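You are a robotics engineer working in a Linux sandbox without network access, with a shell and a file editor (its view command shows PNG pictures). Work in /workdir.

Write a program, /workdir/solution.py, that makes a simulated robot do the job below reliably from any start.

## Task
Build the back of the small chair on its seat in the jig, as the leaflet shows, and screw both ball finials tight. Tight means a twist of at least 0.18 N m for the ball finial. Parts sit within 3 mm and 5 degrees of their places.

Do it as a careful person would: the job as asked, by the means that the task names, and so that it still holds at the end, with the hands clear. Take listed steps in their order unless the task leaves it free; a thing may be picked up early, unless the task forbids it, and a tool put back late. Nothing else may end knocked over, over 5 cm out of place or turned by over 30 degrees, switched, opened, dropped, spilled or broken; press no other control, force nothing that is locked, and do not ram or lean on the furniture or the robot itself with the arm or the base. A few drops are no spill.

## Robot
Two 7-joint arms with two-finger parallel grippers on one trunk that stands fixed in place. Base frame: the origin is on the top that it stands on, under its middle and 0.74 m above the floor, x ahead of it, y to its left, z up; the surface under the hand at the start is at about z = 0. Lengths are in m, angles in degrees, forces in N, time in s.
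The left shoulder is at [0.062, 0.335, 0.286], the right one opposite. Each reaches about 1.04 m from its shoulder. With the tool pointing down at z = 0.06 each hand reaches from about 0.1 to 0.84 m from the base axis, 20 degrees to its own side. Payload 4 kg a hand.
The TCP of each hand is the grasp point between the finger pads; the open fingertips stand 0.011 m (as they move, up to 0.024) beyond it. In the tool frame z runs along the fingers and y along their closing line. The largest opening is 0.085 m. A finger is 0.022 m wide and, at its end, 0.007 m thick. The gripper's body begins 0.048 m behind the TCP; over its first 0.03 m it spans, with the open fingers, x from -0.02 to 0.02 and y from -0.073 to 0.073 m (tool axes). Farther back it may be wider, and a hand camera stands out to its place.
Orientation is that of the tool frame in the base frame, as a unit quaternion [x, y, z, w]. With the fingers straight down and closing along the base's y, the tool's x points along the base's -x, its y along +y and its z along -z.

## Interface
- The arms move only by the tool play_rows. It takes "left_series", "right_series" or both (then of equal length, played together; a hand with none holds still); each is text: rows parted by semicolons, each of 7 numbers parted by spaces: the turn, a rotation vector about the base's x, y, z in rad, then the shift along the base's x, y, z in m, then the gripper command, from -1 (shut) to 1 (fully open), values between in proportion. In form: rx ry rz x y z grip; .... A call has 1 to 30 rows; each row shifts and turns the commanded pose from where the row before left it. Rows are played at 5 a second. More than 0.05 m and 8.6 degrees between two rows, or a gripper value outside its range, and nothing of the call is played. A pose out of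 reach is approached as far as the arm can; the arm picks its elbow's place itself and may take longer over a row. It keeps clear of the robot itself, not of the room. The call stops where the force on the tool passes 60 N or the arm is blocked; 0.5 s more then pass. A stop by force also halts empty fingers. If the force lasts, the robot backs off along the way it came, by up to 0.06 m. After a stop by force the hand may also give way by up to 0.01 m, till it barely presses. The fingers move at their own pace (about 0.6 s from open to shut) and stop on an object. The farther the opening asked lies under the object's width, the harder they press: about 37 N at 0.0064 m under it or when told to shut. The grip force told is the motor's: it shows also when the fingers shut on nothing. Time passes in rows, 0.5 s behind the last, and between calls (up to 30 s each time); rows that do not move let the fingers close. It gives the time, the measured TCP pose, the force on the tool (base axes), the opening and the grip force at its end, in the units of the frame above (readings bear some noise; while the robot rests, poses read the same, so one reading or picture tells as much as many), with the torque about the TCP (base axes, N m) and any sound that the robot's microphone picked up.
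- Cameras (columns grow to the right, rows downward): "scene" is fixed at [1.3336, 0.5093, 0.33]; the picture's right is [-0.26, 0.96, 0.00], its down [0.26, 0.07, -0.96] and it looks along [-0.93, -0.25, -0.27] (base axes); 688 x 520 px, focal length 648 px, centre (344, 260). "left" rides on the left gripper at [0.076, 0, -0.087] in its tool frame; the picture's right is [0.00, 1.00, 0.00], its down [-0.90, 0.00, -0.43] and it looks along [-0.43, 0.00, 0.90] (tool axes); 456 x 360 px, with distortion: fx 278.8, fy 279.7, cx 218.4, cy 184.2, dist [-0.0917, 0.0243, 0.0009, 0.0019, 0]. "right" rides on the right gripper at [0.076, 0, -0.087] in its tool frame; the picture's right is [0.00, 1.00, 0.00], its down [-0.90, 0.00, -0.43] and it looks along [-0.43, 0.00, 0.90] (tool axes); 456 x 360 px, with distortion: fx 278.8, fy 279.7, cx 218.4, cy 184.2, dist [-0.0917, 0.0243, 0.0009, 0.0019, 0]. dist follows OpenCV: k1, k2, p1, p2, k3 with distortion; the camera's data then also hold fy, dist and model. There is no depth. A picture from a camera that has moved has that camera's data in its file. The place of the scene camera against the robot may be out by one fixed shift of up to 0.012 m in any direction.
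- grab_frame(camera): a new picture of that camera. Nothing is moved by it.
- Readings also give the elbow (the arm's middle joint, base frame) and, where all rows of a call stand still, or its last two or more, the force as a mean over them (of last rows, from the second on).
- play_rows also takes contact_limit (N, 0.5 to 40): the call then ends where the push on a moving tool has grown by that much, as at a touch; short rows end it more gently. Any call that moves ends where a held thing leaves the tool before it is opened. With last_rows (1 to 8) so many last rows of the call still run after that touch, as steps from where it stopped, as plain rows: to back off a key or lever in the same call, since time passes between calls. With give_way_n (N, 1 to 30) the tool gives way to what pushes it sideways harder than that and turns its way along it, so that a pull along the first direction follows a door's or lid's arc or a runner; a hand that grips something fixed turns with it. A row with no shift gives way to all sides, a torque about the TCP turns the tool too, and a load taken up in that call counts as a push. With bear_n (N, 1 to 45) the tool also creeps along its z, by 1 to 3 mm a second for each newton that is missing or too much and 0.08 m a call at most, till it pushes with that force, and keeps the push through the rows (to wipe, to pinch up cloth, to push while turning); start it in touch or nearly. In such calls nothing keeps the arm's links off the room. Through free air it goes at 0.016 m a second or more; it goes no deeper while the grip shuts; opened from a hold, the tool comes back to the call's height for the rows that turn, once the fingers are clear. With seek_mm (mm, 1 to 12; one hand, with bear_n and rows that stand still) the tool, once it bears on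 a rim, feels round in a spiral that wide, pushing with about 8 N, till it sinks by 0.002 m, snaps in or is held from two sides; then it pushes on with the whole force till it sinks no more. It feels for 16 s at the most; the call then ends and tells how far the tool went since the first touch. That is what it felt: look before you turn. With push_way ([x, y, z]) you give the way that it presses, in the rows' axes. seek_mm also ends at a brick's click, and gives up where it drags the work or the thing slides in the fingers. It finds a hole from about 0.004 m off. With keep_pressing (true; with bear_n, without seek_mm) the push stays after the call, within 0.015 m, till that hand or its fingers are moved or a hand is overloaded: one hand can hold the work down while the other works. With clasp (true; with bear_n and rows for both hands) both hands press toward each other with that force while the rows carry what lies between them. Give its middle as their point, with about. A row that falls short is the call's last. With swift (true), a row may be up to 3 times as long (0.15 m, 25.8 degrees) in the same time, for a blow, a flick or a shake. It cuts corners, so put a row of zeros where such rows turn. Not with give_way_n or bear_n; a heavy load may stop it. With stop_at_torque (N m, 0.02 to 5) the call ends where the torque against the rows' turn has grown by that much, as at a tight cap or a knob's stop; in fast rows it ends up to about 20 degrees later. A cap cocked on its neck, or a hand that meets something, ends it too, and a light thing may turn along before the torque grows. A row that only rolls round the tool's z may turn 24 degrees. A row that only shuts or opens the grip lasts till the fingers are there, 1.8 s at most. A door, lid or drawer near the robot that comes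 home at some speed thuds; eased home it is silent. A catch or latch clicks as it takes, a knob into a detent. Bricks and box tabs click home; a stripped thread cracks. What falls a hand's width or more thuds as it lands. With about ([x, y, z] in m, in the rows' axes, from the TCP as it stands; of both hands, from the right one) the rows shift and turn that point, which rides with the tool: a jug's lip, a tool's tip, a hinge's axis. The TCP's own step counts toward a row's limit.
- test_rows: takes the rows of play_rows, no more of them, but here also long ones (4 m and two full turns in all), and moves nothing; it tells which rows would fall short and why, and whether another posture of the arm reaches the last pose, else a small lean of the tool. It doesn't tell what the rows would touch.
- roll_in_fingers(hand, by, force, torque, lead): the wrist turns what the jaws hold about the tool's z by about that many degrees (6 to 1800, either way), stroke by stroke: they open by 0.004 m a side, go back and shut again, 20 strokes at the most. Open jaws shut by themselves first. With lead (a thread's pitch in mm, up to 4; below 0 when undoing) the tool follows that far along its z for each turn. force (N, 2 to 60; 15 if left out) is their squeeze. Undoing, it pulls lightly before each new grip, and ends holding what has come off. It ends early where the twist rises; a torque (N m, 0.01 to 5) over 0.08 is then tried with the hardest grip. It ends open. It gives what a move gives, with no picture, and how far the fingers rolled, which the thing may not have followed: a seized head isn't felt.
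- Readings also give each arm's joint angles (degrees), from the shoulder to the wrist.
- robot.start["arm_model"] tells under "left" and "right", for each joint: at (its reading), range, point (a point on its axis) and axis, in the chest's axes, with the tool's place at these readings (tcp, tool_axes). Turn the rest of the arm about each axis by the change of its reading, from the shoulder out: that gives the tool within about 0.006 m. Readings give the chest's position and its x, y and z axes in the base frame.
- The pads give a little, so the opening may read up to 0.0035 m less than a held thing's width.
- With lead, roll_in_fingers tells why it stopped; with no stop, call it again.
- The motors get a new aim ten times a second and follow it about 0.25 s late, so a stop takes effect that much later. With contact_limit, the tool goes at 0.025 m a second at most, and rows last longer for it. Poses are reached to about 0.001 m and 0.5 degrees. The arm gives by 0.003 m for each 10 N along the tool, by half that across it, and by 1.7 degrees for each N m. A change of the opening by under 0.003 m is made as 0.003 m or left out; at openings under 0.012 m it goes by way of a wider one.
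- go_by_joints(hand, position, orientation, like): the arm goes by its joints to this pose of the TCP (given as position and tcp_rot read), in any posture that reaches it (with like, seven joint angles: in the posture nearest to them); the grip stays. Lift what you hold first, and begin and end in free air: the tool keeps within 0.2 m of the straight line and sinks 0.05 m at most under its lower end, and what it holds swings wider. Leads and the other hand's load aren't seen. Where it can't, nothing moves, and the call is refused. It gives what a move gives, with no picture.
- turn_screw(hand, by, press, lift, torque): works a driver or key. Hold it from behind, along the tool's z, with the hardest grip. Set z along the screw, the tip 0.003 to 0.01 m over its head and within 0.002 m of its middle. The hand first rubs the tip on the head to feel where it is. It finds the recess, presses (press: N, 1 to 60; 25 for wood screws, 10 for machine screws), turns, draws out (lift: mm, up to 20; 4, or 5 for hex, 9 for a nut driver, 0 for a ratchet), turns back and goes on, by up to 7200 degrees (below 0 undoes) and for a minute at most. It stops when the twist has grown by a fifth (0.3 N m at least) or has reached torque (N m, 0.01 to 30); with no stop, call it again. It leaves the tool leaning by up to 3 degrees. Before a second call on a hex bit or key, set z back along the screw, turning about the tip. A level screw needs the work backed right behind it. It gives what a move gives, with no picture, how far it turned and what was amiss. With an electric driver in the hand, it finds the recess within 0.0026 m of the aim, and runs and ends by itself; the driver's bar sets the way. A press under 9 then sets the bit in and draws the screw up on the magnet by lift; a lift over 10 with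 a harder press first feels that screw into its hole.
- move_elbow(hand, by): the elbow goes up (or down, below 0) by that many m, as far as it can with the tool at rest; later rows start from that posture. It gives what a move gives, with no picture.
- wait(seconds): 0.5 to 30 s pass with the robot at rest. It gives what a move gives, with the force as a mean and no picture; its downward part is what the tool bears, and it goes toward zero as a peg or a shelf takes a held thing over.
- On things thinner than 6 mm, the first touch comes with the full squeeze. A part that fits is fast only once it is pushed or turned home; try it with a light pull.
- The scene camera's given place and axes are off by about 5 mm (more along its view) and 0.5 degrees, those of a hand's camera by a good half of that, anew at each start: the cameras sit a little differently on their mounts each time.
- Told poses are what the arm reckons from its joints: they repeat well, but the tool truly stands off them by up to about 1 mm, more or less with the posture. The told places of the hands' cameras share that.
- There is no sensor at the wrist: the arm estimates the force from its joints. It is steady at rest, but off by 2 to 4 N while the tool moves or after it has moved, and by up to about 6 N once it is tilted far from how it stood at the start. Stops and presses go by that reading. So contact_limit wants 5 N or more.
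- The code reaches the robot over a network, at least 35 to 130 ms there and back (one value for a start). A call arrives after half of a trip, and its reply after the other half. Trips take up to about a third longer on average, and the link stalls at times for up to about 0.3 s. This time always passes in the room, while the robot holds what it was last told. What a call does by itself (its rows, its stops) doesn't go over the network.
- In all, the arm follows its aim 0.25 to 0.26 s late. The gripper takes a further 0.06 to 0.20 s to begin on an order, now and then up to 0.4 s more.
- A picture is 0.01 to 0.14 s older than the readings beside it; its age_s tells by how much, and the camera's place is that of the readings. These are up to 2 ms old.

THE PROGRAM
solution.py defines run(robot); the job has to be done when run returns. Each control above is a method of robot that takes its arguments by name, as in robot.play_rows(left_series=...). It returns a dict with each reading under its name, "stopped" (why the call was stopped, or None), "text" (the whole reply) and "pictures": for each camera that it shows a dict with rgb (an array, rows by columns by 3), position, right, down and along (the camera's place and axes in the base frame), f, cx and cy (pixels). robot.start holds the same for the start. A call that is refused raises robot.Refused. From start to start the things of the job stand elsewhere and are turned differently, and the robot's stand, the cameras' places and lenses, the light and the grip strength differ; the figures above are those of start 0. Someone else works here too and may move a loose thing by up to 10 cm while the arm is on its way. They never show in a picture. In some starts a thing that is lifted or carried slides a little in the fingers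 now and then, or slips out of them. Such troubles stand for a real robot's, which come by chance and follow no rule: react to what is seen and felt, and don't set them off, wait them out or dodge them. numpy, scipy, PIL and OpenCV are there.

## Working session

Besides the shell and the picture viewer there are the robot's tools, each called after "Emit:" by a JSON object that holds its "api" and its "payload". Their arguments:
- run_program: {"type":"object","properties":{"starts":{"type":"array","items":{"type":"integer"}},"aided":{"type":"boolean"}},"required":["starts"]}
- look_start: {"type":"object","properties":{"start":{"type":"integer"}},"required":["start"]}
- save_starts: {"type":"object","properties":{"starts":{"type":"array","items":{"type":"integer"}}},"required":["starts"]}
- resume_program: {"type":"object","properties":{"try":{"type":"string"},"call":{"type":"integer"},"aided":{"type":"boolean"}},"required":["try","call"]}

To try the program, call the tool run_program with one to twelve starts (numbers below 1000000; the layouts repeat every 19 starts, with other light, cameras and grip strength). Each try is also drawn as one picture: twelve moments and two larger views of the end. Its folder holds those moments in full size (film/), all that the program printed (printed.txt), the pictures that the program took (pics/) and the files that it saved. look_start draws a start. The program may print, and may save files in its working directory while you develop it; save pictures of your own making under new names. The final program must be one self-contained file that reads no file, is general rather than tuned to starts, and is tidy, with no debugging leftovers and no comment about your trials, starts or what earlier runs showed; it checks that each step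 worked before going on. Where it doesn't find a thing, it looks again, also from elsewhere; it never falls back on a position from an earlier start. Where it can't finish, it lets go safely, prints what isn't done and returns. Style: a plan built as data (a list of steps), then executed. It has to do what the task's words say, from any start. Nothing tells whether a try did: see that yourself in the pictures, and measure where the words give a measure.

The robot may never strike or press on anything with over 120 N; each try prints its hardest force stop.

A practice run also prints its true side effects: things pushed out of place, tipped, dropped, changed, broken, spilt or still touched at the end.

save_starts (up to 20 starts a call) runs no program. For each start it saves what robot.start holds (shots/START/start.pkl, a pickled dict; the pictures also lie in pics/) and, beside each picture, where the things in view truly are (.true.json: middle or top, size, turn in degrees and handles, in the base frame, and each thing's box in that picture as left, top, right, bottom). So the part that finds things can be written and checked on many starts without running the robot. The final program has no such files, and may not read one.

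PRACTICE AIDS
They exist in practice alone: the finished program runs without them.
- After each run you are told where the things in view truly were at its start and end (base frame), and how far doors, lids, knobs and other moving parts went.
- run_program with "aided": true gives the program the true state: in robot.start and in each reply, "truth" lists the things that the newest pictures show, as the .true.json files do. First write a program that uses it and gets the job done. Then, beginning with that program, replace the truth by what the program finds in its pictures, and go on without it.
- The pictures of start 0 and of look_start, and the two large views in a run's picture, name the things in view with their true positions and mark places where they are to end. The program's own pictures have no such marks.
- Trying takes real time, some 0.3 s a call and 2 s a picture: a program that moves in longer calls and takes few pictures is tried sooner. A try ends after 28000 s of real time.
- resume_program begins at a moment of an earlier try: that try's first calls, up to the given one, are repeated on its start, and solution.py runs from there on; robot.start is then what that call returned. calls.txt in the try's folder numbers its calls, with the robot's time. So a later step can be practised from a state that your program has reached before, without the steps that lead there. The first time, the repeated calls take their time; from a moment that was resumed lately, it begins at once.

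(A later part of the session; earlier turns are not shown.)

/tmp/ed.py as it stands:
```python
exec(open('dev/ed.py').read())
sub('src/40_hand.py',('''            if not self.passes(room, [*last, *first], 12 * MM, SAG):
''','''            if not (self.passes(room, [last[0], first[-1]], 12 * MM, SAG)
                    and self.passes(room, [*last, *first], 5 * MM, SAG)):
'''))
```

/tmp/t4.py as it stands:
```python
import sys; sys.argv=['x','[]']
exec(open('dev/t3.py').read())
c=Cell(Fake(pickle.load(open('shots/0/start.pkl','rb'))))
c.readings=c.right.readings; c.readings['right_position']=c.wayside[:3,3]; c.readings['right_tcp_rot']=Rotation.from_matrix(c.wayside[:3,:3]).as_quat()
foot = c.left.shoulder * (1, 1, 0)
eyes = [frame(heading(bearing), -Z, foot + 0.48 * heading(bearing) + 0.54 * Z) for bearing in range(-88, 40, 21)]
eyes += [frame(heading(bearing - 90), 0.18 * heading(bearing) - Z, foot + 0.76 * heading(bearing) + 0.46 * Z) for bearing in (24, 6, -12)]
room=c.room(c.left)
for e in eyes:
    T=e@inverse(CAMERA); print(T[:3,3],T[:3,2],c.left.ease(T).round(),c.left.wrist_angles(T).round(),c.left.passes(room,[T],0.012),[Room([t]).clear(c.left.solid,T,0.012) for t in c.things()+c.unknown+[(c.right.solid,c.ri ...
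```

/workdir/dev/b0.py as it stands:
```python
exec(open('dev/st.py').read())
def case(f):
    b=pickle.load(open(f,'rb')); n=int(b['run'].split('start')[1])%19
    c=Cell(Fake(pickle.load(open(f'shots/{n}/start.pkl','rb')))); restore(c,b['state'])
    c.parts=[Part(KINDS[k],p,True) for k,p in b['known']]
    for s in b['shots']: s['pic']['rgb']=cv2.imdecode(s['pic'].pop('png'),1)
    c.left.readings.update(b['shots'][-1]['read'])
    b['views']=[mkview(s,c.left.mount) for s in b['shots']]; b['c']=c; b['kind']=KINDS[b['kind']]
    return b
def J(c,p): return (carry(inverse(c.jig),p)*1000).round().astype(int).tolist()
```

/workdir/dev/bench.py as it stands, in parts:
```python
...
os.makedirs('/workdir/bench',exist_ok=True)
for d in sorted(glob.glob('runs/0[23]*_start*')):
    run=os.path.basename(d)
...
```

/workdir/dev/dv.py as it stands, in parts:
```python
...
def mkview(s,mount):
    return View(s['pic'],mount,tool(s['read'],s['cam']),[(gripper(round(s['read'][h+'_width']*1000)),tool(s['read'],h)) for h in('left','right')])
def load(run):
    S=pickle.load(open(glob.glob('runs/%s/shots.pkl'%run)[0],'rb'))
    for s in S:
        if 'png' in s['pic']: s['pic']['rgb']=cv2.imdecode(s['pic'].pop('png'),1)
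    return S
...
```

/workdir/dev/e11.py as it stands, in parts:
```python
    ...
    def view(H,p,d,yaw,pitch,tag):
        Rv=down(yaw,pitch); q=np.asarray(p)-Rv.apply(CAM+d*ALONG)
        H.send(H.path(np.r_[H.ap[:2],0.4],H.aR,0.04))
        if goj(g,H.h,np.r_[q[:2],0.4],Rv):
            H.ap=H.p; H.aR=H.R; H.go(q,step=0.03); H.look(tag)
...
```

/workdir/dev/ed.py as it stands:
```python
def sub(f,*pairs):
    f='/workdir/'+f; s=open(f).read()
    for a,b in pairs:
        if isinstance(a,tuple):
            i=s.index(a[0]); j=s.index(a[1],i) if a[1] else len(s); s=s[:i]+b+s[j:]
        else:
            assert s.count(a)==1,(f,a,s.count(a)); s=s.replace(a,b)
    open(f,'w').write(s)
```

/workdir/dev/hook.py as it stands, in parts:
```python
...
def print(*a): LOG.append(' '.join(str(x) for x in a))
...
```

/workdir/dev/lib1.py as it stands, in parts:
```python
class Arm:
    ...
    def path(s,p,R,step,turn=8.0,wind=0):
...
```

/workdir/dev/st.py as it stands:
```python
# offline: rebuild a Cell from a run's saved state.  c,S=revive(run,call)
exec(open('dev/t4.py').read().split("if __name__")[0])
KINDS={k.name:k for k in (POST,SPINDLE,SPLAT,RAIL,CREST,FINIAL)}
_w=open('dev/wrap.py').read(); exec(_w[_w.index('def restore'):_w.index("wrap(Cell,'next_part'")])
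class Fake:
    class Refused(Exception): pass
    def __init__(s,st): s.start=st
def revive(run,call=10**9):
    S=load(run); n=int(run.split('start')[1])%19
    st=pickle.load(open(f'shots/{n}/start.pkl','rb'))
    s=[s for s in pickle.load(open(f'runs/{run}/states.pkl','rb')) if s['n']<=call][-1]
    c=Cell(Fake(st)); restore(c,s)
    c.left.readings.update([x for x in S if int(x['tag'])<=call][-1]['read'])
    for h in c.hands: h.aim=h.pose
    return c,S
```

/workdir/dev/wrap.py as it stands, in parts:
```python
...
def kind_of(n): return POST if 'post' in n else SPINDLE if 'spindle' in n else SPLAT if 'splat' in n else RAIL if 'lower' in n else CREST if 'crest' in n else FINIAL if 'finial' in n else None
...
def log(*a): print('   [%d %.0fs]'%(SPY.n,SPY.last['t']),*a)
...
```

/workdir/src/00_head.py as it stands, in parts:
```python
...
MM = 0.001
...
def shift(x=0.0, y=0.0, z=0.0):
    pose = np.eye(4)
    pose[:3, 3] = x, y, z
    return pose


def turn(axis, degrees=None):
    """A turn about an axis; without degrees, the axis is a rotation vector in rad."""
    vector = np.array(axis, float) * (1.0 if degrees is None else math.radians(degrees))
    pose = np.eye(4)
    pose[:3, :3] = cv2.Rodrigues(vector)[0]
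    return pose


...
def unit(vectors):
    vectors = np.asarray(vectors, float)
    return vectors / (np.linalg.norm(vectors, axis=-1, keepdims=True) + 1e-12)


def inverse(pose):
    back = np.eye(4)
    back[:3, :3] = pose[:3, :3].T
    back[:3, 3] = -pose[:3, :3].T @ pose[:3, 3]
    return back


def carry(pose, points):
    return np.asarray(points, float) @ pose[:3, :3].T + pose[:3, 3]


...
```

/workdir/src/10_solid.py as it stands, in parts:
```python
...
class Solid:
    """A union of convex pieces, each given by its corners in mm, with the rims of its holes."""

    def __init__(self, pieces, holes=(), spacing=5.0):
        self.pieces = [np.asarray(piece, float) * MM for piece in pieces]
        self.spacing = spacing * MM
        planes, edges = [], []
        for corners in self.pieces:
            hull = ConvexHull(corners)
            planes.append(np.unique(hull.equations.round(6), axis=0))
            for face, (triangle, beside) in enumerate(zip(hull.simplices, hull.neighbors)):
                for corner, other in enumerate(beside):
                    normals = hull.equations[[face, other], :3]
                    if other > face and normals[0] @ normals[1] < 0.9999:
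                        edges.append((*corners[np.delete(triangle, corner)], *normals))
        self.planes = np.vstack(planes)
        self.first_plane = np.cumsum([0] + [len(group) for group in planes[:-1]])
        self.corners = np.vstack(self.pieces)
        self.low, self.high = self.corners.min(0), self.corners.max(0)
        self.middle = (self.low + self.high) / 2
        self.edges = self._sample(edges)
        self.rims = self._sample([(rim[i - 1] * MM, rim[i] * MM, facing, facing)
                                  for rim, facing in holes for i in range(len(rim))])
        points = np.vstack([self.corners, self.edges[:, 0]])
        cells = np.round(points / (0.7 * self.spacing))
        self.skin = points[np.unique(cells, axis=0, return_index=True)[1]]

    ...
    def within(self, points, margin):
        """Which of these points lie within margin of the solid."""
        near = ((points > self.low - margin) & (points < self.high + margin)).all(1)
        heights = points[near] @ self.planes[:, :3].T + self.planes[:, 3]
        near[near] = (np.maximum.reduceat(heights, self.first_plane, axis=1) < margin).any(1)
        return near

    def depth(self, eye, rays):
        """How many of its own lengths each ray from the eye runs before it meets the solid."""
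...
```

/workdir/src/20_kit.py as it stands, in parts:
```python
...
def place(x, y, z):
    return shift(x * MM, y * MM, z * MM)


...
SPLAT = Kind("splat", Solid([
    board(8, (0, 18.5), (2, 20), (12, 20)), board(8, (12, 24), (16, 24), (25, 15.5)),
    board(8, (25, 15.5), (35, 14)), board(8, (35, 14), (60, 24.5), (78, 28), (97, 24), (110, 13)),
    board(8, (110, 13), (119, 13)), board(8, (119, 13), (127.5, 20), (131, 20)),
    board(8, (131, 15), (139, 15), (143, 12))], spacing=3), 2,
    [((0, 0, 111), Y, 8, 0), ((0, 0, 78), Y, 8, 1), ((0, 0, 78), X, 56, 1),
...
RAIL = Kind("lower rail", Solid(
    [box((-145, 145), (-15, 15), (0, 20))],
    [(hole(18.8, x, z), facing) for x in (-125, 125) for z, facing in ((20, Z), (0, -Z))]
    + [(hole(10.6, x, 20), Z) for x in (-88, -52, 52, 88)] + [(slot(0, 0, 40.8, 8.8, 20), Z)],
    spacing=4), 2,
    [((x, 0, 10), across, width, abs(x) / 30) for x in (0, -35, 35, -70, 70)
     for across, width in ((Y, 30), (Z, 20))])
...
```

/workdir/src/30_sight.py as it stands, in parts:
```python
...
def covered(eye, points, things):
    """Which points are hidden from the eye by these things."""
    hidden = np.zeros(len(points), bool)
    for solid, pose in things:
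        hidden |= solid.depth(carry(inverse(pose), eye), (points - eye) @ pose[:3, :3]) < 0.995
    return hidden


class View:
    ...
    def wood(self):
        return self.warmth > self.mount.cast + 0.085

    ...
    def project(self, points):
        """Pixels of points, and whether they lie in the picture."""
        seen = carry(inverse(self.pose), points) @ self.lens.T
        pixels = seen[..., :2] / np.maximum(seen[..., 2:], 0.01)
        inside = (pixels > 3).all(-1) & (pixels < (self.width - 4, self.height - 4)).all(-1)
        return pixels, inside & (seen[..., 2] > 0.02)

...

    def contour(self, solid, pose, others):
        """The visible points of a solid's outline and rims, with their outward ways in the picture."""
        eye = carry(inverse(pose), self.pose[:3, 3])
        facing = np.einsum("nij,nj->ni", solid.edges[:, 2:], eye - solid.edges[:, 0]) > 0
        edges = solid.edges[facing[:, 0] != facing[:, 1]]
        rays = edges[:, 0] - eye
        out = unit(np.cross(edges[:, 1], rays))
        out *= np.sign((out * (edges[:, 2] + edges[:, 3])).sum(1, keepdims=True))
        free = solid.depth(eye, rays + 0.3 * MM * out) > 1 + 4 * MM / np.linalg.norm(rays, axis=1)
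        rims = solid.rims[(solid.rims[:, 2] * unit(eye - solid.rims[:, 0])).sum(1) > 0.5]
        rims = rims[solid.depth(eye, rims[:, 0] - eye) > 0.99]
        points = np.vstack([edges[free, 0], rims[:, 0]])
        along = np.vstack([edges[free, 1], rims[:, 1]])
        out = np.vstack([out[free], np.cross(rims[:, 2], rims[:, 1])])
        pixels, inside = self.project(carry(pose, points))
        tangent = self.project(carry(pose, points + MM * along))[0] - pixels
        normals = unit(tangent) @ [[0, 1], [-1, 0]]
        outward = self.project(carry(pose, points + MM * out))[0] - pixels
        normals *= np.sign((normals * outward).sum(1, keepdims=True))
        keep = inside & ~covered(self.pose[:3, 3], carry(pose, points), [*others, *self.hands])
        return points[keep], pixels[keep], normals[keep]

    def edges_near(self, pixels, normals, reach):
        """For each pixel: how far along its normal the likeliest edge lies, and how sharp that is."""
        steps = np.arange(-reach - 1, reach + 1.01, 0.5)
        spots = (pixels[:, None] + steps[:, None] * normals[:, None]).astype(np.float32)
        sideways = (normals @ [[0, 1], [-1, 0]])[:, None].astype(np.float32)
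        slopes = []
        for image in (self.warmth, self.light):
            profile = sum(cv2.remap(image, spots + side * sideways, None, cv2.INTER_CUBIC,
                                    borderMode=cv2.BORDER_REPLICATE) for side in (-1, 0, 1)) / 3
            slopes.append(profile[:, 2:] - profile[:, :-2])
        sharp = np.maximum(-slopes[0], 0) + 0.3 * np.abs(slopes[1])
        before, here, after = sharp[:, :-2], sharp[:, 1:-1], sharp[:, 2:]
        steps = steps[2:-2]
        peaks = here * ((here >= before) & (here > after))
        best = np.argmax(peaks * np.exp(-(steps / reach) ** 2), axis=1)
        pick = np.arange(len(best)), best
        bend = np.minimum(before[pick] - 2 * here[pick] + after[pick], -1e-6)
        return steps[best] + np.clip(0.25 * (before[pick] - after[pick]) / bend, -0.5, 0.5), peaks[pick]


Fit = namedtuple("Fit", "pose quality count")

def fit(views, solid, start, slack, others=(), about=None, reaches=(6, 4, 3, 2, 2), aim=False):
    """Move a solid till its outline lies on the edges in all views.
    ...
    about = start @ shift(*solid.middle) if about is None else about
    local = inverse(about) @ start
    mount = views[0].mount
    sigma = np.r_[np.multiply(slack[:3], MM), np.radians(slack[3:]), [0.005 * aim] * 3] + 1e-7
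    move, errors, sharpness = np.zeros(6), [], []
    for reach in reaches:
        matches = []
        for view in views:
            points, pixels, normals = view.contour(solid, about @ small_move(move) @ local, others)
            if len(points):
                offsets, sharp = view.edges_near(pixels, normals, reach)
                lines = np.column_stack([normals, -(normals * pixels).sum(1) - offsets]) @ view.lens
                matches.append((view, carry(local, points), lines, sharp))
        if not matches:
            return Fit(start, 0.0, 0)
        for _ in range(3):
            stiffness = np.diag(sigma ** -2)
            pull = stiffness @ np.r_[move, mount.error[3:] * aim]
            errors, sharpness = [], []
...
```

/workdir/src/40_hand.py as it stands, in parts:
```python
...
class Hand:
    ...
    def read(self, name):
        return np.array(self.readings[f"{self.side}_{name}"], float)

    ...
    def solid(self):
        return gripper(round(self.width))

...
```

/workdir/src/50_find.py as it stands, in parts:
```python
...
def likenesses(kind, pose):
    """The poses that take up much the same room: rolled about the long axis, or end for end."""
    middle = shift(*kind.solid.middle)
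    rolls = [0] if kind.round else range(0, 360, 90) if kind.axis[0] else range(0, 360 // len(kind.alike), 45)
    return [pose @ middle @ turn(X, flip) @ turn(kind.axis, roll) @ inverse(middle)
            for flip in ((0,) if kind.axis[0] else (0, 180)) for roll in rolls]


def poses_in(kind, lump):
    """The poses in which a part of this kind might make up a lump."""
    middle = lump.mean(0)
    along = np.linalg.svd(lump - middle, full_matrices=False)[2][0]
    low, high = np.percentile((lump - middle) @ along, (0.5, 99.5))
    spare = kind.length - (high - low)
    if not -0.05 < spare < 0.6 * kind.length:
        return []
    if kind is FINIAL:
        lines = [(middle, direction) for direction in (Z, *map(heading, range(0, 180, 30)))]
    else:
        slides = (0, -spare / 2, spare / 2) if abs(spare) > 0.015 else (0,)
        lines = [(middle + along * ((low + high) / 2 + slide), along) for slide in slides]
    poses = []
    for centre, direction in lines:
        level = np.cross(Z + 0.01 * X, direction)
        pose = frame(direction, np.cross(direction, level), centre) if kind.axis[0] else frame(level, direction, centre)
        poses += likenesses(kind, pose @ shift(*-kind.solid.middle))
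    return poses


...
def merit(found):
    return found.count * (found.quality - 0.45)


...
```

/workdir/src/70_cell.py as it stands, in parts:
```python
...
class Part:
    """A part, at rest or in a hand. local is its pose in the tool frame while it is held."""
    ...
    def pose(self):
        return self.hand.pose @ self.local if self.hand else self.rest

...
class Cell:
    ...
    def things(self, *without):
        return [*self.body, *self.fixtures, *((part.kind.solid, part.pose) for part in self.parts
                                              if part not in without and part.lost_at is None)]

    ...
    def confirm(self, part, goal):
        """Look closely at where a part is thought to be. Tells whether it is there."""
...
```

View /tmp/m.png

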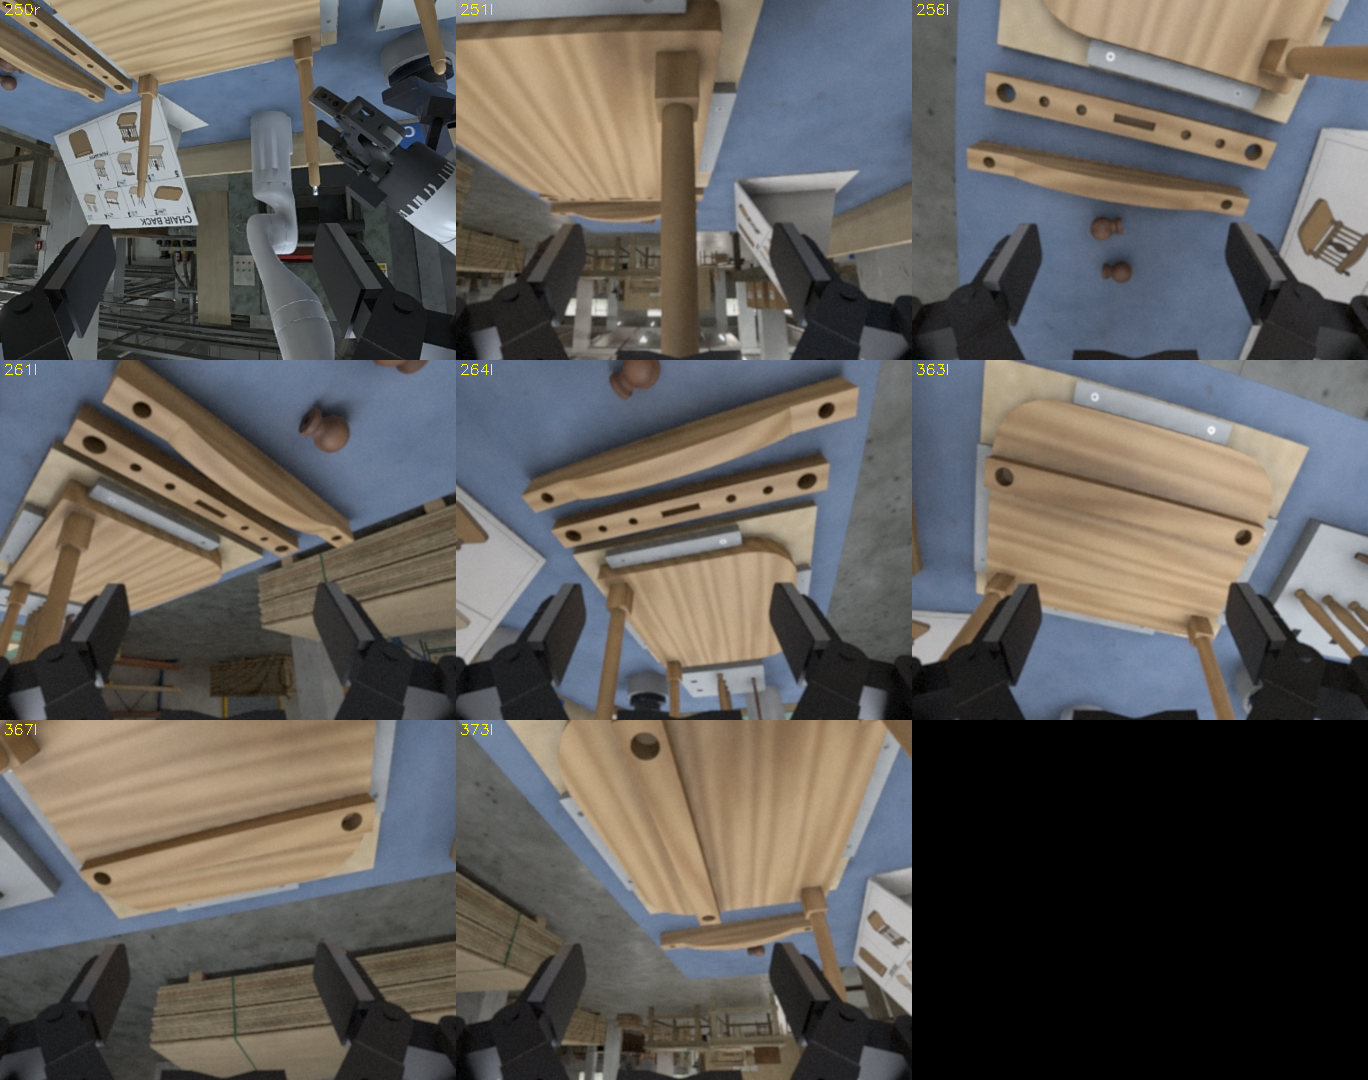

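```bash
cd /workdir; export OMP_NUM_THREADS=1; cat dev/all.py; cat > /tmp/a.py <<'E'
exec(open('dev/st.py').read())
c,S=revive('035_start119',264)
V=[mkview(s,c.left.mount) for s in S if int(s['tag']) in (256,261,264)]
p=next(p for p in c.parts if p.kind is RAIL)
t=[t for s in S if s['tag']=='264' for t in s['truth'] if 'lower' in t['name']][0]; print(t)
print(carry(p.pose,RAIL.solid.middle),p.pose[:3,:3])
for g in likenesses(RAIL,p.pose):
    f=fit(V,RAIL.solid,g,[6]*3+[10]*3,c.things(p),None,(9,6,4,3,2,2)); print(f.pose[2,2].round(2),f.quality,f.count,merit(f),((carry(f.pose,RAIL.solid.middle)-t['centre'])*1000).round(1))
E
python3 /tmp/a.py
```

```text
import glob
exec(''.join(open(f).read() for f in sorted(glob.glob('/workdir/src/*.py')))+open('/workdir/dev/dv.py').read())
{'name': 'lower back rail', 'centre': [0.514, 0.211, 0.01], 'size': [0.29, 0.03, 0.02], 'yaw': 136.0, 'tilt': 0, 'foot_top_z': [0.0, 0.02]}
[0.51 0.21 0.01] [[ 0.72  0.69 -0.04]
 [-0.69  0.72 -0.06]
 [-0.01  0.07  1.  ]]
1.0 0.7105486662521454 774 201.66466767916054 [0.3 1.  1.6]
0.01 0.5434229510999 369 34.473068955863106 [2.8 2.5 3.5]
-1.0 0.8093610428943068 570 204.83579444975484 [ 1.3 -0.1  1.5]
-0.34 0.6320926923721452 363 66.09964733108869 [ 0.9 -0.4  4.2]
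```

```bash
cd /workdir; export OMP_NUM_THREADS=1; cat dev/dv.py; cat >> /tmp/a.py <<'E'
f=fit(V,RAIL.solid,p.pose,[6]*3+[10]*3,c.things(p),None,(9,6,4,3,2,2)); ims=[]
for v in V:
    pts,pix,nor=v.contour(RAIL.solid,f.pose,c.things(p)); off,sh=v.edges_near(pix,nor,2)
    lo=np.maximum(pix.min(0).astype(int)-8,0); hi=pix.max(0).astype(int)+8; k=4
    im=cv2.resize(v.rgb[lo[1]:hi[1],lo[0]:hi[0]],None,fx=k,fy=k,interpolation=cv2.INTER_CUBIC)[...,::-1].copy()
    for q,n,o,s in zip(pix,nor,off,sh):
        a=(q-lo+0.5)*k; cv2.circle(im,tuple(a.round().astype(int)),1,(0,255,0),-1); cv2.circle(im,tuple((a+n*o*k).round().astype(int)),1,(0,0,255) if s>0.025 else (255,0,0),-1)
    ims.append(im)
W=max(i.shape[1] for i in ims); cv2.imwrite('/tmp/m.png',np.vstack([np.pad(i,((0,0),(0,W-i.shape[1]),(0,0))) for i in (ims[0],ims[2])]))
E
python3 /tmp/a.py >/dev/null
```

```text
# offline helpers: exec'd after the src modules
import pickle, glob, time
np.set_printoptions(precision=2, suppress=True, linewidth=200)
def sv(n,im): cv2.imwrite(n,np.ascontiguousarray(im[...,::-1]))
def overlay(view,solid,pose,others=(),scale=2,im=None,col=(0,255,0)):
    if im is None: im=cv2.resize(view.rgb,None,fx=scale,fy=scale,interpolation=cv2.INTER_CUBIC)
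    p,px,n=view.contour(solid,pose,others)
    for a in px: cv2.circle(im,tuple(np.round(((a+0.5)*scale-0.5)*16).astype(int).tolist()),10,col,-1,cv2.LINE_AA,4)
    return im
def rect(view,T,xr,yr,res,grid=10):
    A,B=np.meshgrid(np.arange(xr[0],xr[1],res),np.arange(yr[1],yr[0],-res))
    px,_=view.project(carry(T,np.stack([A,B,0*A],-1)*MM))
    im=cv2.remap(view.rgb,px.astype(np.float32),None,cv2.INTER_CUBIC)
    im=(255*(im/255.)**0.7).astype(np.uint8)
    if grid:
        for a in np.arange(np.ceil(xr[0]/grid)*grid,xr[1],grid):
            x=int(round((a-xr[0])/res)); im[::6,min(x,im.shape[1]-1)]=(0,255,0); cv2.putText(im,'%d'%a,(x+2,12),0,0.35,(255,255,0),1)
        for b in np.arange(np.ceil(yr[0]/grid)*grid,yr[1],grid):
            y=int(round((yr[1]-b)/res)); im[min(y,im.shape[0]-1),::6]=(0,255,0); cv2.putText(im,'%d'%b,(2,y-2),0,0.35,(255,255,0),1)
    return im
def tile(ims,cols,name='/tmp/m.png'):
    h=max(i.shape[0] for i in ims); w=max(i.shape[1] for i in ims); rows=(len(ims)+cols-1)//cols
    W=np.zeros((rows*h,cols*w,3),np.uint8)
    for k,im in enumerate(ims): W[k//cols*h:k//cols*h+im.shape[0],k%cols*w:k%cols*w+im.shape[1]]=im
    sv(name,W)
def show(T): return '%s yaw %.2f rv %s'%(T[:3,3]*1000,azimuth(T[:3,0]),np.degrees(turn_between(turn(Z,azimuth(T[:3,0])),T)))
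SEAT0=shift(0.4313,0.1343,0)@turn(Z,45)
def tool(r,h):
    return shift(*r[h+'_position'])@turn(Rotation.from_quat(r[h+'_tcp_rot']).as_rotvec())
def mkview(s,mount):
    return View(s['pic'],mount,tool(s['read'],s['cam']),[(gripper(round(s['read'][h+'_width']*1000)),tool(s['read'],h)) for h in('left','right')])
def load(run):
    S=pickle.load(open(glob.glob('runs/%s/shots.pkl'%run)[0],'rb'))
    for s in S:
        if 'png' in s['pic']: s['pic']['rgb']=cv2.imdecode(s['pic'].pop('png'),1)
    return S
def tru(truth,name): return [t for t in truth if name in t['name']]
def seat_true(truth):
    c=np.array(tru(truth,'seat')[0]['centre']); U=heading(45); c0=SEAT0[:3,3]
    return shift(*(c0+U*0.05*round((c-c0)@U/0.05)))@turn(Z,45)
def alltruth(S):
    out={}
    for s in S:
        for t in s['truth'] or []: out[(t['name'],tuple(np.round(t['centre'],2)))]=t
    return list(out.values())
def true_pose(t):
    n=t['name']; c=np.array(t['centre'])
    if 'finial' in n and t['tilt']>60:
        d=heading(t['yaw']-90)*np.sin(np.radians(t['tilt']))+Z*np.cos(np.radians(t['tilt']))
        return frame(np.cross(Z,d),d,c-d*0.019)
    k=kind_of(n); return shift(*c)@turn(Z,t['yaw'])@shift(*-k.solid.middle)
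def kind_of(n): return POST if 'post' in n else SPINDLE if 'spindle' in n else SPLAT if 'splat' in n else RAIL if 'lower' in n else CREST if 'crest' in n else FINIAL if 'finial' in n else None
def err(kind,pose,truth):
    best=None
    for t in truth:
        if kind_of(t['name']) is kind:
            T=true_pose(t); d=carry(pose,kind.solid.middle)-np.array(t['centre'])
            a=np.degrees(np.arccos(np.clip((pose[:3,:3]@kind.axis)@(T[:3,:3]@kind.axis),-1,1)))
            if kind.axis[0]: a=min(a,180-a)
            if best is None or np.linalg.norm(d)<best[0]: best=(np.linalg.norm(d),'%s d%s ax%.1f up%.0f'%(kind.name,(d*1000).round(1),a,np.degrees(np.arccos(np.clip(pose[2,2],-1,1)))))
    return best[1] if best else kind.name+' ?'
```

View /tmp/m.png

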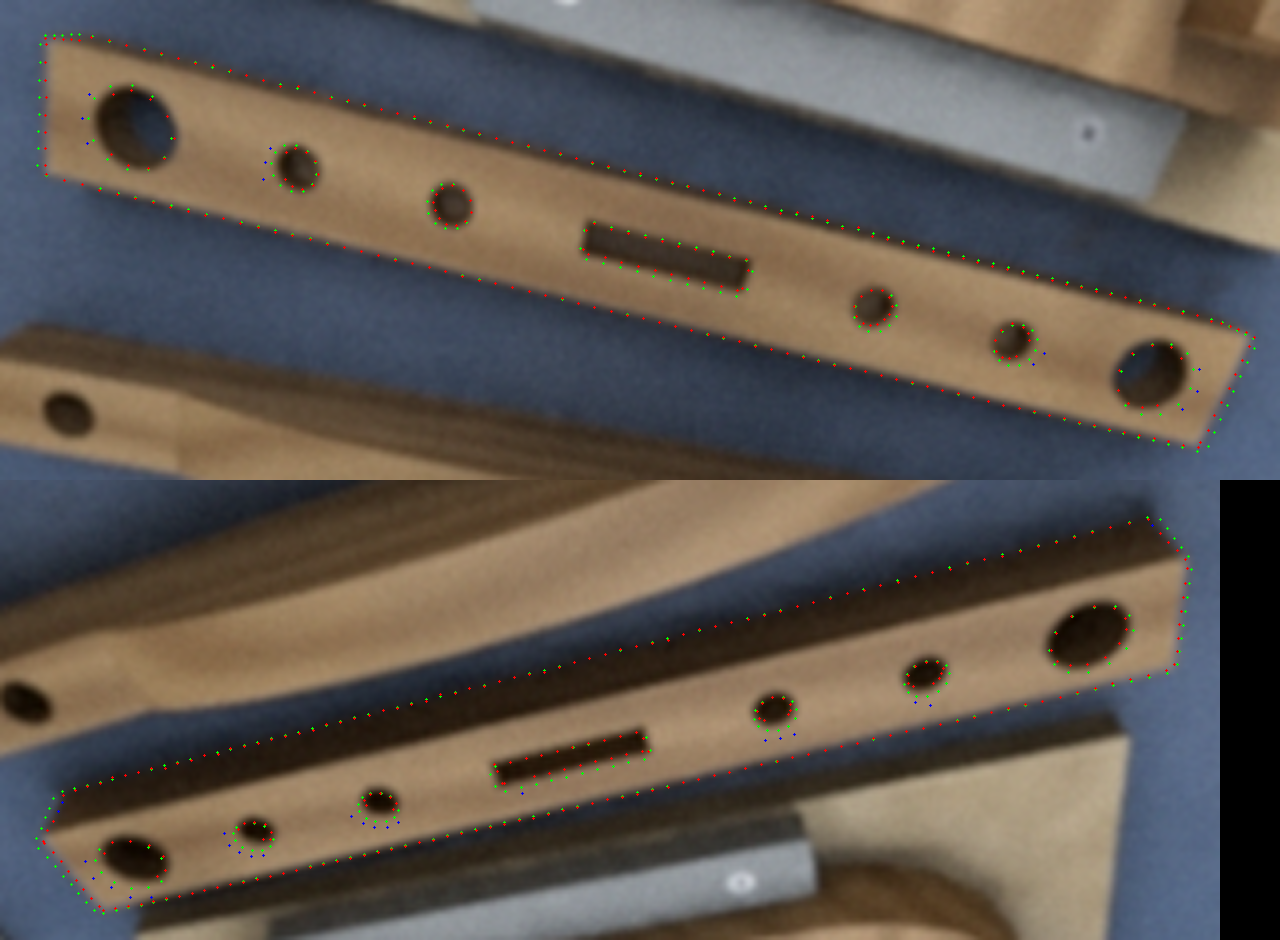

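```bash
cd /workdir; export OMP_NUM_THREADS=1; cp -r src /tmp/src_034; cat > dev/cb.py <<'E'
# collect every recorded confirm into cbench/*.pkl
exec(open('dev/st.py').read())
import os
os.makedirs('/workdir/cbench',exist_ok=True)
for d in sorted(glob.glob(sys.argv[1] if len(sys.argv)>1 else 'runs/0[23]*_start*')):
    run=os.path.basename(d)
    if not os.path.exists(d+'/states.pkl') or not os.path.exists(d+'/log.txt'): continue
    L=open(d+'/log.txt').read().split('\n'); ST=pickle.load(open(d+'/states.pkl','rb'))
    if not ST: continue
    raw=pickle.load(open(d+'/shots.pkl','rb'))
    for l in L:
        m=re.match(r'\s+\[(\d+) \d+s\] confirm (.*)',l)
        if not m or int(m[1])<ST[0]['n']: continue
        n=int(m[1]); kind=next(k for k in KINDS.values() if m[2].strip().startswith(k.name))
        shots=[s for s in raw if int(s['tag'])<=n and s['cam']=='left'][-3:]
        st=[s for s in ST if s['n']<=n][-1]
        T=list({(t['name'],tuple(np.round(t['centre'],3))):t for s in shots for t in s['truth'] or [] if kind_of(t['name'])}.values())
        known=[]
        for name,rest,sure,lost,built in st['parts']:
            k=KINDS[name]; c=carry(rest,k.solid.middle)
            hit=[t for t in T if kind_of(t['name']) is k and np.linalg.norm(c-t['centre'])<0.008]
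            if k is kind and not built and (not hit or k.axis[0] or k is SPLAT): continue
            if lost is not None: continue
            known.append((name,rest)); T=[t for t in T if not any(t is h for h in hit)]
        loose=[t for t in T if kind_of(t['name']) is kind]
        pickle.dump(dict(run=run,n=n,kind=kind.name,shots=shots,state=st,known=known,loose=loose,old=m[2]),open(f'cbench/{kind.name.split()[0]}_{run}_{n:04d}.pkl','wb'))
E
python3 dev/cb.py; ls cbench | sed 's/_.*//' | uniq -c; sed -i "s#runs/0\[23\]\*_start\*#runs/035*_start*#" dev/bench.py; python3 dev/bench.py; ls bench | grep -c 035
cat > dev/c1.py <<'E'
# rails: confirm from a perturbed truth.  python3 dev/c1.py k m
exec(open('dev/b0.py').read())
k,m=int(sys.argv[1]),int(sys.argv[2]); R=[]
for i,f in list(enumerate(sorted(glob.glob('cbench/lower*')+glob.glob('cbench/crest*'))))[k::m]:
    b=case(f); c=b['c']; kind=b['kind']
    if not b['loose']: continue
    t=b['loose'][0]
    if min(abs(t['tilt']-a) for a in (0,90,180))>3: continue
    rng=np.random.default_rng(i); M=shift(*kind.solid.middle)
    T=shift(*t['centre'])@turn(Z,t['yaw'])@turn(X,t['tilt'])
    if sum(v.project(np.array(t['centre']))[1] for v in b['views'])<3: continue
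    start=T@place(*rng.normal(size=3)*(6,2,2))@turn(X,rng.choice([0,0,90,180]))@turn(Z,rng.normal())@inverse(M)
    p=Part(kind,start); c.parts.append(p); c.look_round=lambda *a:b['views']; F=[]
    _b=best_fit
    def best_fit(V,s,G,slack,o,*a):
        F[:]=sorted((_b(V,s,[g],slack,o,*a) for g in G),key=merit,reverse=True); return F[0]
    ok=c.confirm(p,c.jig); best_fit=_b; P=p.pose if ok else F[0].pose
    d=carry(inverse(T),carry(P,kind.solid.middle))*1000; up=np.degrees(np.arccos(np.clip(P[2,2],-1,1)))
    right=abs(up-t['tilt'])<15; rival=max([merit(x) for x in F if abs(np.degrees(np.arccos(np.clip(x.pose[2,2],-1,1)))-t['tilt'])>15]+[0])
    ground='wood' if t['centre'][2]>0.04 else 'table'; R.append((kind.name,ground,ok,right,F[0].quality,np.linalg.norm(d),rival/max(merit(F[0]),1)))
    if not ok or not right or np.linalg.norm(d)>2.5 or R[-1][-1]>0.85: print(f[7:-4],ground,ok,'tilt %d/%.0f q%.2f n%d'%(t['tilt'],up,F[0].quality,F[0].count),d.round(1),'rival %.2f'%R[-1][-1])
for key in sorted({r[:2] for r in R}):
    A=np.array([r[2:] for r in R if r[:2]==key],float); print(key,len(A),'ok %.2f right %.2f'%tuple(A[:,:2].mean(0)),'q',np.percentile(A[:,2],[0,10,50]),'d',np.percentile(A[:,3],[50,90,100]),'rival',np.percentile(A[:,4],[50,90]))
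E
time python3 dev/c1.py 0 1 | tail -50
```

```text
     35 crest
    209 finial
     62 lower
     52 post
     95 spindle
     80 splat
121
crest_031_start53_0630 table False tilt 0/0 q0.63 n641 [10.7  0.2 -0. ] rival 0.24
crest_035_start110_0891 wood False tilt 0/168 q0.45 n569 [11.  -2.9  7. ] rival 1.00
crest_035_start110_0939 wood True tilt 0/0 q0.67 n676 [-10.6   0.2   0. ] rival 0.36
crest_035_start114_0719 wood False tilt 90/91 q0.39 n532 [-5.6 -6.9 -0.5] rival 0.00
crest_035_start115_0909 table False tilt 90/93 q0.46 n565 [ 0.1 -1.1 -0.2] rival 0.00
crest_035_start115_0962 wood False tilt 0/9 q0.51 n589 [-9.7 -4.1 -1. ] rival 0.00
crest_035_start116_1023 wood False tilt 0/1 q0.57 n610 [ 9.6 -0.7  0.6] rival 0.00
lower_029_start3_0135 table True tilt 0/180 q0.69 n576 [11.4 -0.3  0. ] rival 1.00
lower_031_start52_0128 table True tilt 0/180 q0.82 n552 [-1.  -0.7  0. ] rival 1.00
lower_031_start53_0133 table True tilt 0/180 q0.85 n582 [ 0.4 -0.2  0. ] rival 1.00
lower_031_start57_0126 table True tilt 0/0 q0.81 n798 [ 1.1 -0.4  0. ] rival 0.89
lower_031_start57_0163 table True tilt 0/180 q0.88 n582 [1.1 0.  0. ] rival 1.00
lower_031_start58_0131 table True tilt 0/0 q0.80 n774 [-0.6  0.4  0. ] rival 0.88
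lower_031_start62_0128 table True tilt 0/0 q0.70 n798 [-0.6  0.2  0. ] rival 0.86
lower_031_start65_0129 table True tilt 0/0 q0.72 n798 [-0.4 -0.5  0. ] rival 0.99
lower_035_start110_0279 table True tilt 0/0 q0.79 n774 [ 0.2 -0.4  0. ] rival 0.86
lower_035_start111_0375 table True tilt 0/180 q0.87 n561 [-0.6  0.1  0. ] rival 1.00
lower_035_start111_0590 wood True tilt 0/100 q0.72 n413 [-4.8  0.2  3.4] rival 1.00
lower_035_start113_0199 table True tilt 0/0 q0.81 n774 [-0.7 -1.   0. ] rival 0.91
lower_035_start113_0318 wood False tilt 0/178 q0.43 n391 [ 4.4  1.  -5.1] rival 0.00
lower_035_start113_0352 wood False tilt 0/2 q0.59 n793 [-1.   0.7  1. ] rival 0.95
lower_035_start114_0388 wood True tilt 0/176 q0.68 n517 [11.1  0.3  1. ] rival 1.00
lower_035_start115_0254 table True tilt 0/0 q0.80 n759 [-0.3 -1.4  0. ] rival 0.85
lower_035_start115_0299 table True tilt 0/0 q0.85 n774 [-0.5 -0.5  0. ] rival 0.86
lower_035_start115_0470 wood False tilt 0/179 q0.63 n570 [-2.1  0.4  1.6] rival 1.00
lower_035_start115_0503 wood False tilt 0/1 q0.64 n798 [-0.9  0.9  0.4] rival 0.71
lower_035_start117_0414 table True tilt 0/0 q0.72 n774 [-0.4  0.1  0. ] rival 0.97
lower_035_start117_0458 wood False tilt 0/180 q0.58 n570 [13.1  0.   0.7] rival 1.00
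lower_035_start118_0409 table True tilt 0/180 q0.71 n575 [-11.9  -0.9   0. ] rival 1.00
lower_035_start119_0264 table True tilt 0/178 q0.80 n570 [ 1.8 -0.9  1.6] rival 1.00
lower_035_start119_0314 wood False tilt 90/92 q0.62 n505 [-11.6   1.5   0.2] rival 0.30
lower_035_start119_0373 wood False tilt 180/180 q0.59 n550 [ 1.9  0.3 -2.6] rival 0.12
lower_035_start119_0404 wood False tilt 180/177 q0.64 n568 [-1.2 -0.3 -1.2] rival 0.37
lower_035_start119_0414 wood False tilt 180/179 q0.58 n582 [ 1.4 -0.1 -1.9] rival 0.00
lower_035_start119_0438 wood False tilt 180/177 q0.63 n546 [ 8.7 -0.3 -1. ] rival 0.73
lower_035_start119_0490 wood False tilt 90/92 q0.64 n519 [ 1.5  1.6 -0.1] rival 0.00
lower_035_start119_0517 wood False tilt 90/91 q0.60 n522 [-12.3   1.5  -0. ] rival 0.00
lower_035_start119_0531 wood False tilt 90/88 q0.61 n610 [ 1.5  1.2 -0.2] rival 0.00
lower_035_start119_0588 wood False tilt 0/180 q0.59 n555 [-1.7  0.5  1.9] rival 1.00
lower_035_start119_0632 wood False tilt 0/178 q0.58 n527 [-2.1  0.5  1.9] rival 1.00
lower_035_start119_0698 wood False tilt 0/179 q0.62 n579 [-1.2  0.7  1.6] rival 1.00
('crest rail', 'table') 21 ok 0.90 right 1.00 q [0.46 0.71 0.83] d [ 0.94  1.4  10.67] rival [0.02 0.24]
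('crest rail', 'wood') 12 ok 0.67 right 0.92 q [0.39 0.46 0.7 ] d [ 1.34 10.61 13.38] rival [0.01 0.36]
('lower rail', 'table') 28 ok 1.00 right 0.75 q [0.69 0.72 0.8 ] d [ 1.01  2.3  11.89] rival [0.86 1.  ]
('lower rail', 'wood') 28 ok 0.43 right 0.71 q [0.43 0.58 0.64] d [ 2.09 11.35 13.13] rival [0.72 1.  ]
real	0m30.791s
user	0m31.053s
sys	0m0.289s
```

```bash
cd /workdir; export OMP_NUM_THREADS=1; cat > /tmp/e.py <<'E'
exec(open('dev/ed.py').read())
sub('src/10_solid.py',
('''    """A union of convex pieces, each given by its corners in mm, with the rims of its holes."""

    def __init__(self, pieces, holes=(), spacing=5.0):''','''    """A union of convex pieces, each given by its corners in mm, with the rims of its holes.

    Of a creased one, the edges between a lit and a shaded face are looked for, too.
    """

    def __init__(self, pieces, holes=(), spacing=5.0, creased=False):'''),
('''        points = np.vstack([self.corners, self.edges[:, 0]])
''','''        points, _, first, second = self.edges.swapaxes(0, 1)
        buried = self.within(points + MM * first, 0.1 * MM) | self.within(points + MM * second, 0.1 * MM)
        self.creases = self.edges[creased & ~buried & ((first * second).sum(1) < 0.5)]
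        points = np.vstack([self.corners, points])
'''))
sub('src/20_kit.py',("    spacing=4), 2,\n    [((x, 0, 10)","    spacing=4, creased=True), 2,\n    [((x, 0, 10)"),
("    spacing=4), 2,\n    [((x, 0, 24)","    spacing=4, creased=True), 2,\n    [((x, 0, 24)"))
sub('src/30_sight.py',
(("    def contour(self","Fit = namedtuple"),'''    def contour(self, solid, pose, others):
        """The visible points of a solid's outline and inner edges, their pixels and ways, and which are inner.

        The ways lead out of the solid's picture, or from light into shade.
        """
        eye = carry(inverse(pose), self.pose[:3, 3])
        facing = np.einsum("nij,nj->ni", solid.edges[:, 2:], eye - solid.edges[:, 0]) > 0
        edges = solid.edges[facing[:, 0] != facing[:, 1]]
        rays = edges[:, 0] - eye
        out = unit(np.cross(edges[:, 1], rays))
        out *= np.sign((out * (edges[:, 2] + edges[:, 3])).sum(1, keepdims=True))
        free = solid.depth(eye, rays + 0.3 * MM * out) > 1 + 4 * MM / np.linalg.norm(rays, axis=1)
        inner = np.vstack([solid.rims, solid.creases])
        bend = inner[:, 2] - inner[:, 3]
        shade = bend * -(bend @ pose[2, :3])[:, None]
        shade[:len(solid.rims)] = np.cross(solid.rims[:, 2], solid.rims[:, 1])
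        slant = np.einsum("nij,nj->ni", inner[:, 2:], unit(eye - inner[:, 0])).min(1)
        shown = (slant > np.where(bend.any(1), 0.12, 0.5)) & (np.linalg.norm(shade, axis=1) > 0.7)
        shown &= solid.depth(eye, inner[:, 0] - eye) > 0.99
        points, along = np.vstack([edges[free], inner[shown]])[:, :2].swapaxes(0, 1)
        pixels, inside = self.project(carry(pose, points))
        tangent = self.project(carry(pose, points + MM * along))[0] - pixels
        normals = unit(tangent) @ [[0, 1], [-1, 0]]
        outward = self.project(carry(pose, points + MM * np.vstack([out[free], shade[shown]])))[0] - pixels
        normals *= np.sign((normals * outward).sum(1, keepdims=True))
        keep = inside & ~covered(self.pose[:3, 3], carry(pose, points), [*others, *self.hands])
        return points[keep], pixels[keep], normals[keep], np.flatnonzero(keep) >= free.sum()

    def edges_near(self, pixels, normals, inner, reach):
        """For each pixel: how far along its normal the likeliest edge lies, and how sharp that is."""
        steps = np.arange(-reach - 1, reach + 1.01, 0.5)
        spots = (pixels[:, None] + steps[:, None] * normals[:, None]).astype(np.float32)
        sideways = (normals @ [[0, 1], [-1, 0]])[:, None].astype(np.float32)
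        warmth, light = (sum(cv2.remap(image, spots + side * sideways, None, cv2.INTER_CUBIC,
                                       borderMode=cv2.BORDER_REPLICATE) for side in (-1, 0, 1)) / 3
                         for image in (self.warmth, self.light))
        cooler, dimmer, shaded = (profile[:, :-2] - profile[:, 2:] for profile in
                                  (warmth, light, np.exp(light - light.mean(1, keepdims=True))))
        sharp = np.where(inner[:, None], 0.3 * np.maximum(shaded, 0), np.maximum(cooler, 0) + 0.3 * np.abs(dimmer))
        before, here, after = sharp[:, :-2], sharp[:, 1:-1], sharp[:, 2:]
        steps = steps[2:-2]
        peaks = here * ((here >= before) & (here > after))
        best = np.argmax(peaks * np.exp(-(steps / reach) ** 2), axis=1)
        pick = np.arange(len(best)), best
        bend = np.minimum(before[pick] - 2 * here[pick] + after[pick], -1e-6)
        return steps[best] + np.clip(0.25 * (before[pick] - after[pick]) / bend, -0.5, 0.5), peaks[pick]


'''),
("""            points, pixels, normals = view.contour(""","""            points, pixels, normals, inner = view.contour("""),
("view.edges_near(pixels, normals, reach)","view.edges_near(pixels, normals, inner, reach)"))
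sub('dev/dv.py',("p,px,n=view.contour","p,px,n,_=view.contour"))
E
python3 /tmp/e.py; time python3 dev/c1.py 0 1 | tail -50
```

```text
crest_035_start114_0719 wood False tilt 90/88 q0.32 n751 [-6.2 -6.6  0.8] rival 0.00
lower_035_start114_0388 wood True tilt 0/180 q0.70 n722 [12.2  0.6  0. ] rival 1.00
lower_035_start118_0409 table True tilt 0/180 q0.74 n798 [-12.2  -0.5   0. ] rival 1.00
lower_035_start119_0314 wood False tilt 90/91 q0.58 n627 [-11.7  -0.9  -0.4] rival 0.31
lower_035_start119_0373 wood False tilt 180/180 q0.63 n709 [ 1.4 -0.1  0.2] rival 0.68
lower_035_start119_0414 wood False tilt 180/178 q0.59 n798 [0.7 0.4 0.5] rival 0.70
lower_035_start119_0438 wood True tilt 180/180 q0.65 n704 [12.6  0.1 -0. ] rival 0.37
lower_035_start119_0517 wood False tilt 90/90 q0.60 n666 [-12.4  -0.7  -0.4] rival 0.00
lower_035_start119_0632 wood False tilt 0/3 q0.62 n792 [-0.2  1.2 -0.6] rival 0.18
('crest rail', 'table') 21 ok 1.00 right 1.00 q [0.72 0.8  0.86] d [0.77 1.47 2.13] rival [0.  0.1]
('crest rail', 'wood') 12 ok 0.92 right 1.00 q [0.32 0.75 0.81] d [0.88 1.77 9.13] rival [0.   0.13]
('lower rail', 'table') 28 ok 1.00 right 0.96 q [0.74 0.82 0.87] d [ 0.85  1.51 12.23] rival [0.68 0.71]
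('lower rail', 'wood') 28 ok 0.82 right 0.96 q [0.58 0.61 0.75] d [ 0.97 11.92 12.57] rival [0.5  0.69]
real	0m45.648s
user	0m44.052s
sys	0m0.385s
```

```bash
cd /workdir; export OMP_NUM_THREADS=1; cat > /tmp/e.py <<'E'
exec(open('dev/ed.py').read())
sub('src/30_sight.py',
("""        edges = solid.edges[facing[:, 0] != facing[:, 1]]
        rays =""","""        edges = solid.edges[facing[:, 0] != facing[:, 1]]
        lit = edges[:, 2:][facing[facing[:, 0] != facing[:, 1]]] @ pose[2, :3] > 0.7
        rays ="""),
("""        return points[keep], pixels[keep]""","""        if len(solid.creases):  # a lit face doesn't show against other wood
            columns, rows = np.round(pixels[keep] + 3 * normals[keep]).astype(int).T
            keep[keep] = ~(np.r_[lit[free], [False] * shown.sum()].astype(bool)[keep] & self.wood[rows, columns])
        return points[keep], pixels[keep]"""))
sub('src/50_find.py',
(('''    """The poses that take up much''','def poses_in'),'''    """The poses that take up much the same room: rolled about the long axis, end for end, or a rail slid along."""
    middle = shift(*kind.solid.middle)
    rolls = [0] if kind.round else range(0, 360, 90) if kind.axis[0] else range(0, 360 // len(kind.alike), 45)
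    changes = [place(x, 0, 0) for x in (0, -11, 11)] if kind.axis[0] else [shift(), turn(X, 180)]
    return [pose @ middle @ change @ turn(kind.axis, roll) @ inverse(middle) for change in changes for roll in rolls]


'''))
E
python3 /tmp/e.py; time python3 dev/c1.py 0 1 | tail -50; (python3 dev/b1.py 0 2 035 > /tmp/b1_0.txt &); python3 dev/b1.py 1 2 035 > /tmp/b1_1.txt; sleep 20; cat /tmp/b1_[01].txt | sort -k2 | grep -v '^OK' | cut -c1-190; cat /tmp/b1_[01].txt | wc -l
```

```text
crest_035_start114_0719 wood False tilt 90/89 q0.52 n659 [-1.9 -3.1  1. ] rival 0.00
('crest rail', 'table') 21 ok 1.00 right 1.00 q [0.72 0.82 0.86] d [0.77 1.47 2.13] rival [0.  0.1]
('crest rail', 'wood') 12 ok 0.92 right 1.00 q [0.52 0.82 0.85] d [0.7  1.78 3.76] rival [0.03 0.26]
('lower rail', 'table') 28 ok 1.00 right 1.00 q [0.78 0.83 0.87] d [0.81 1.41 1.87] rival [0.68 0.7 ]
('lower rail', 'wood') 28 ok 1.00 right 1.00 q [0.65 0.73 0.84] d [0.89 1.44 1.74] rival [0.53 0.67]
Still running in the background as job /tmp/bash_jobs.1000/92c0a86c8872 (pid 8995).
real	1m46.323s
user	1m44.455s
sys	0m0.436s
```

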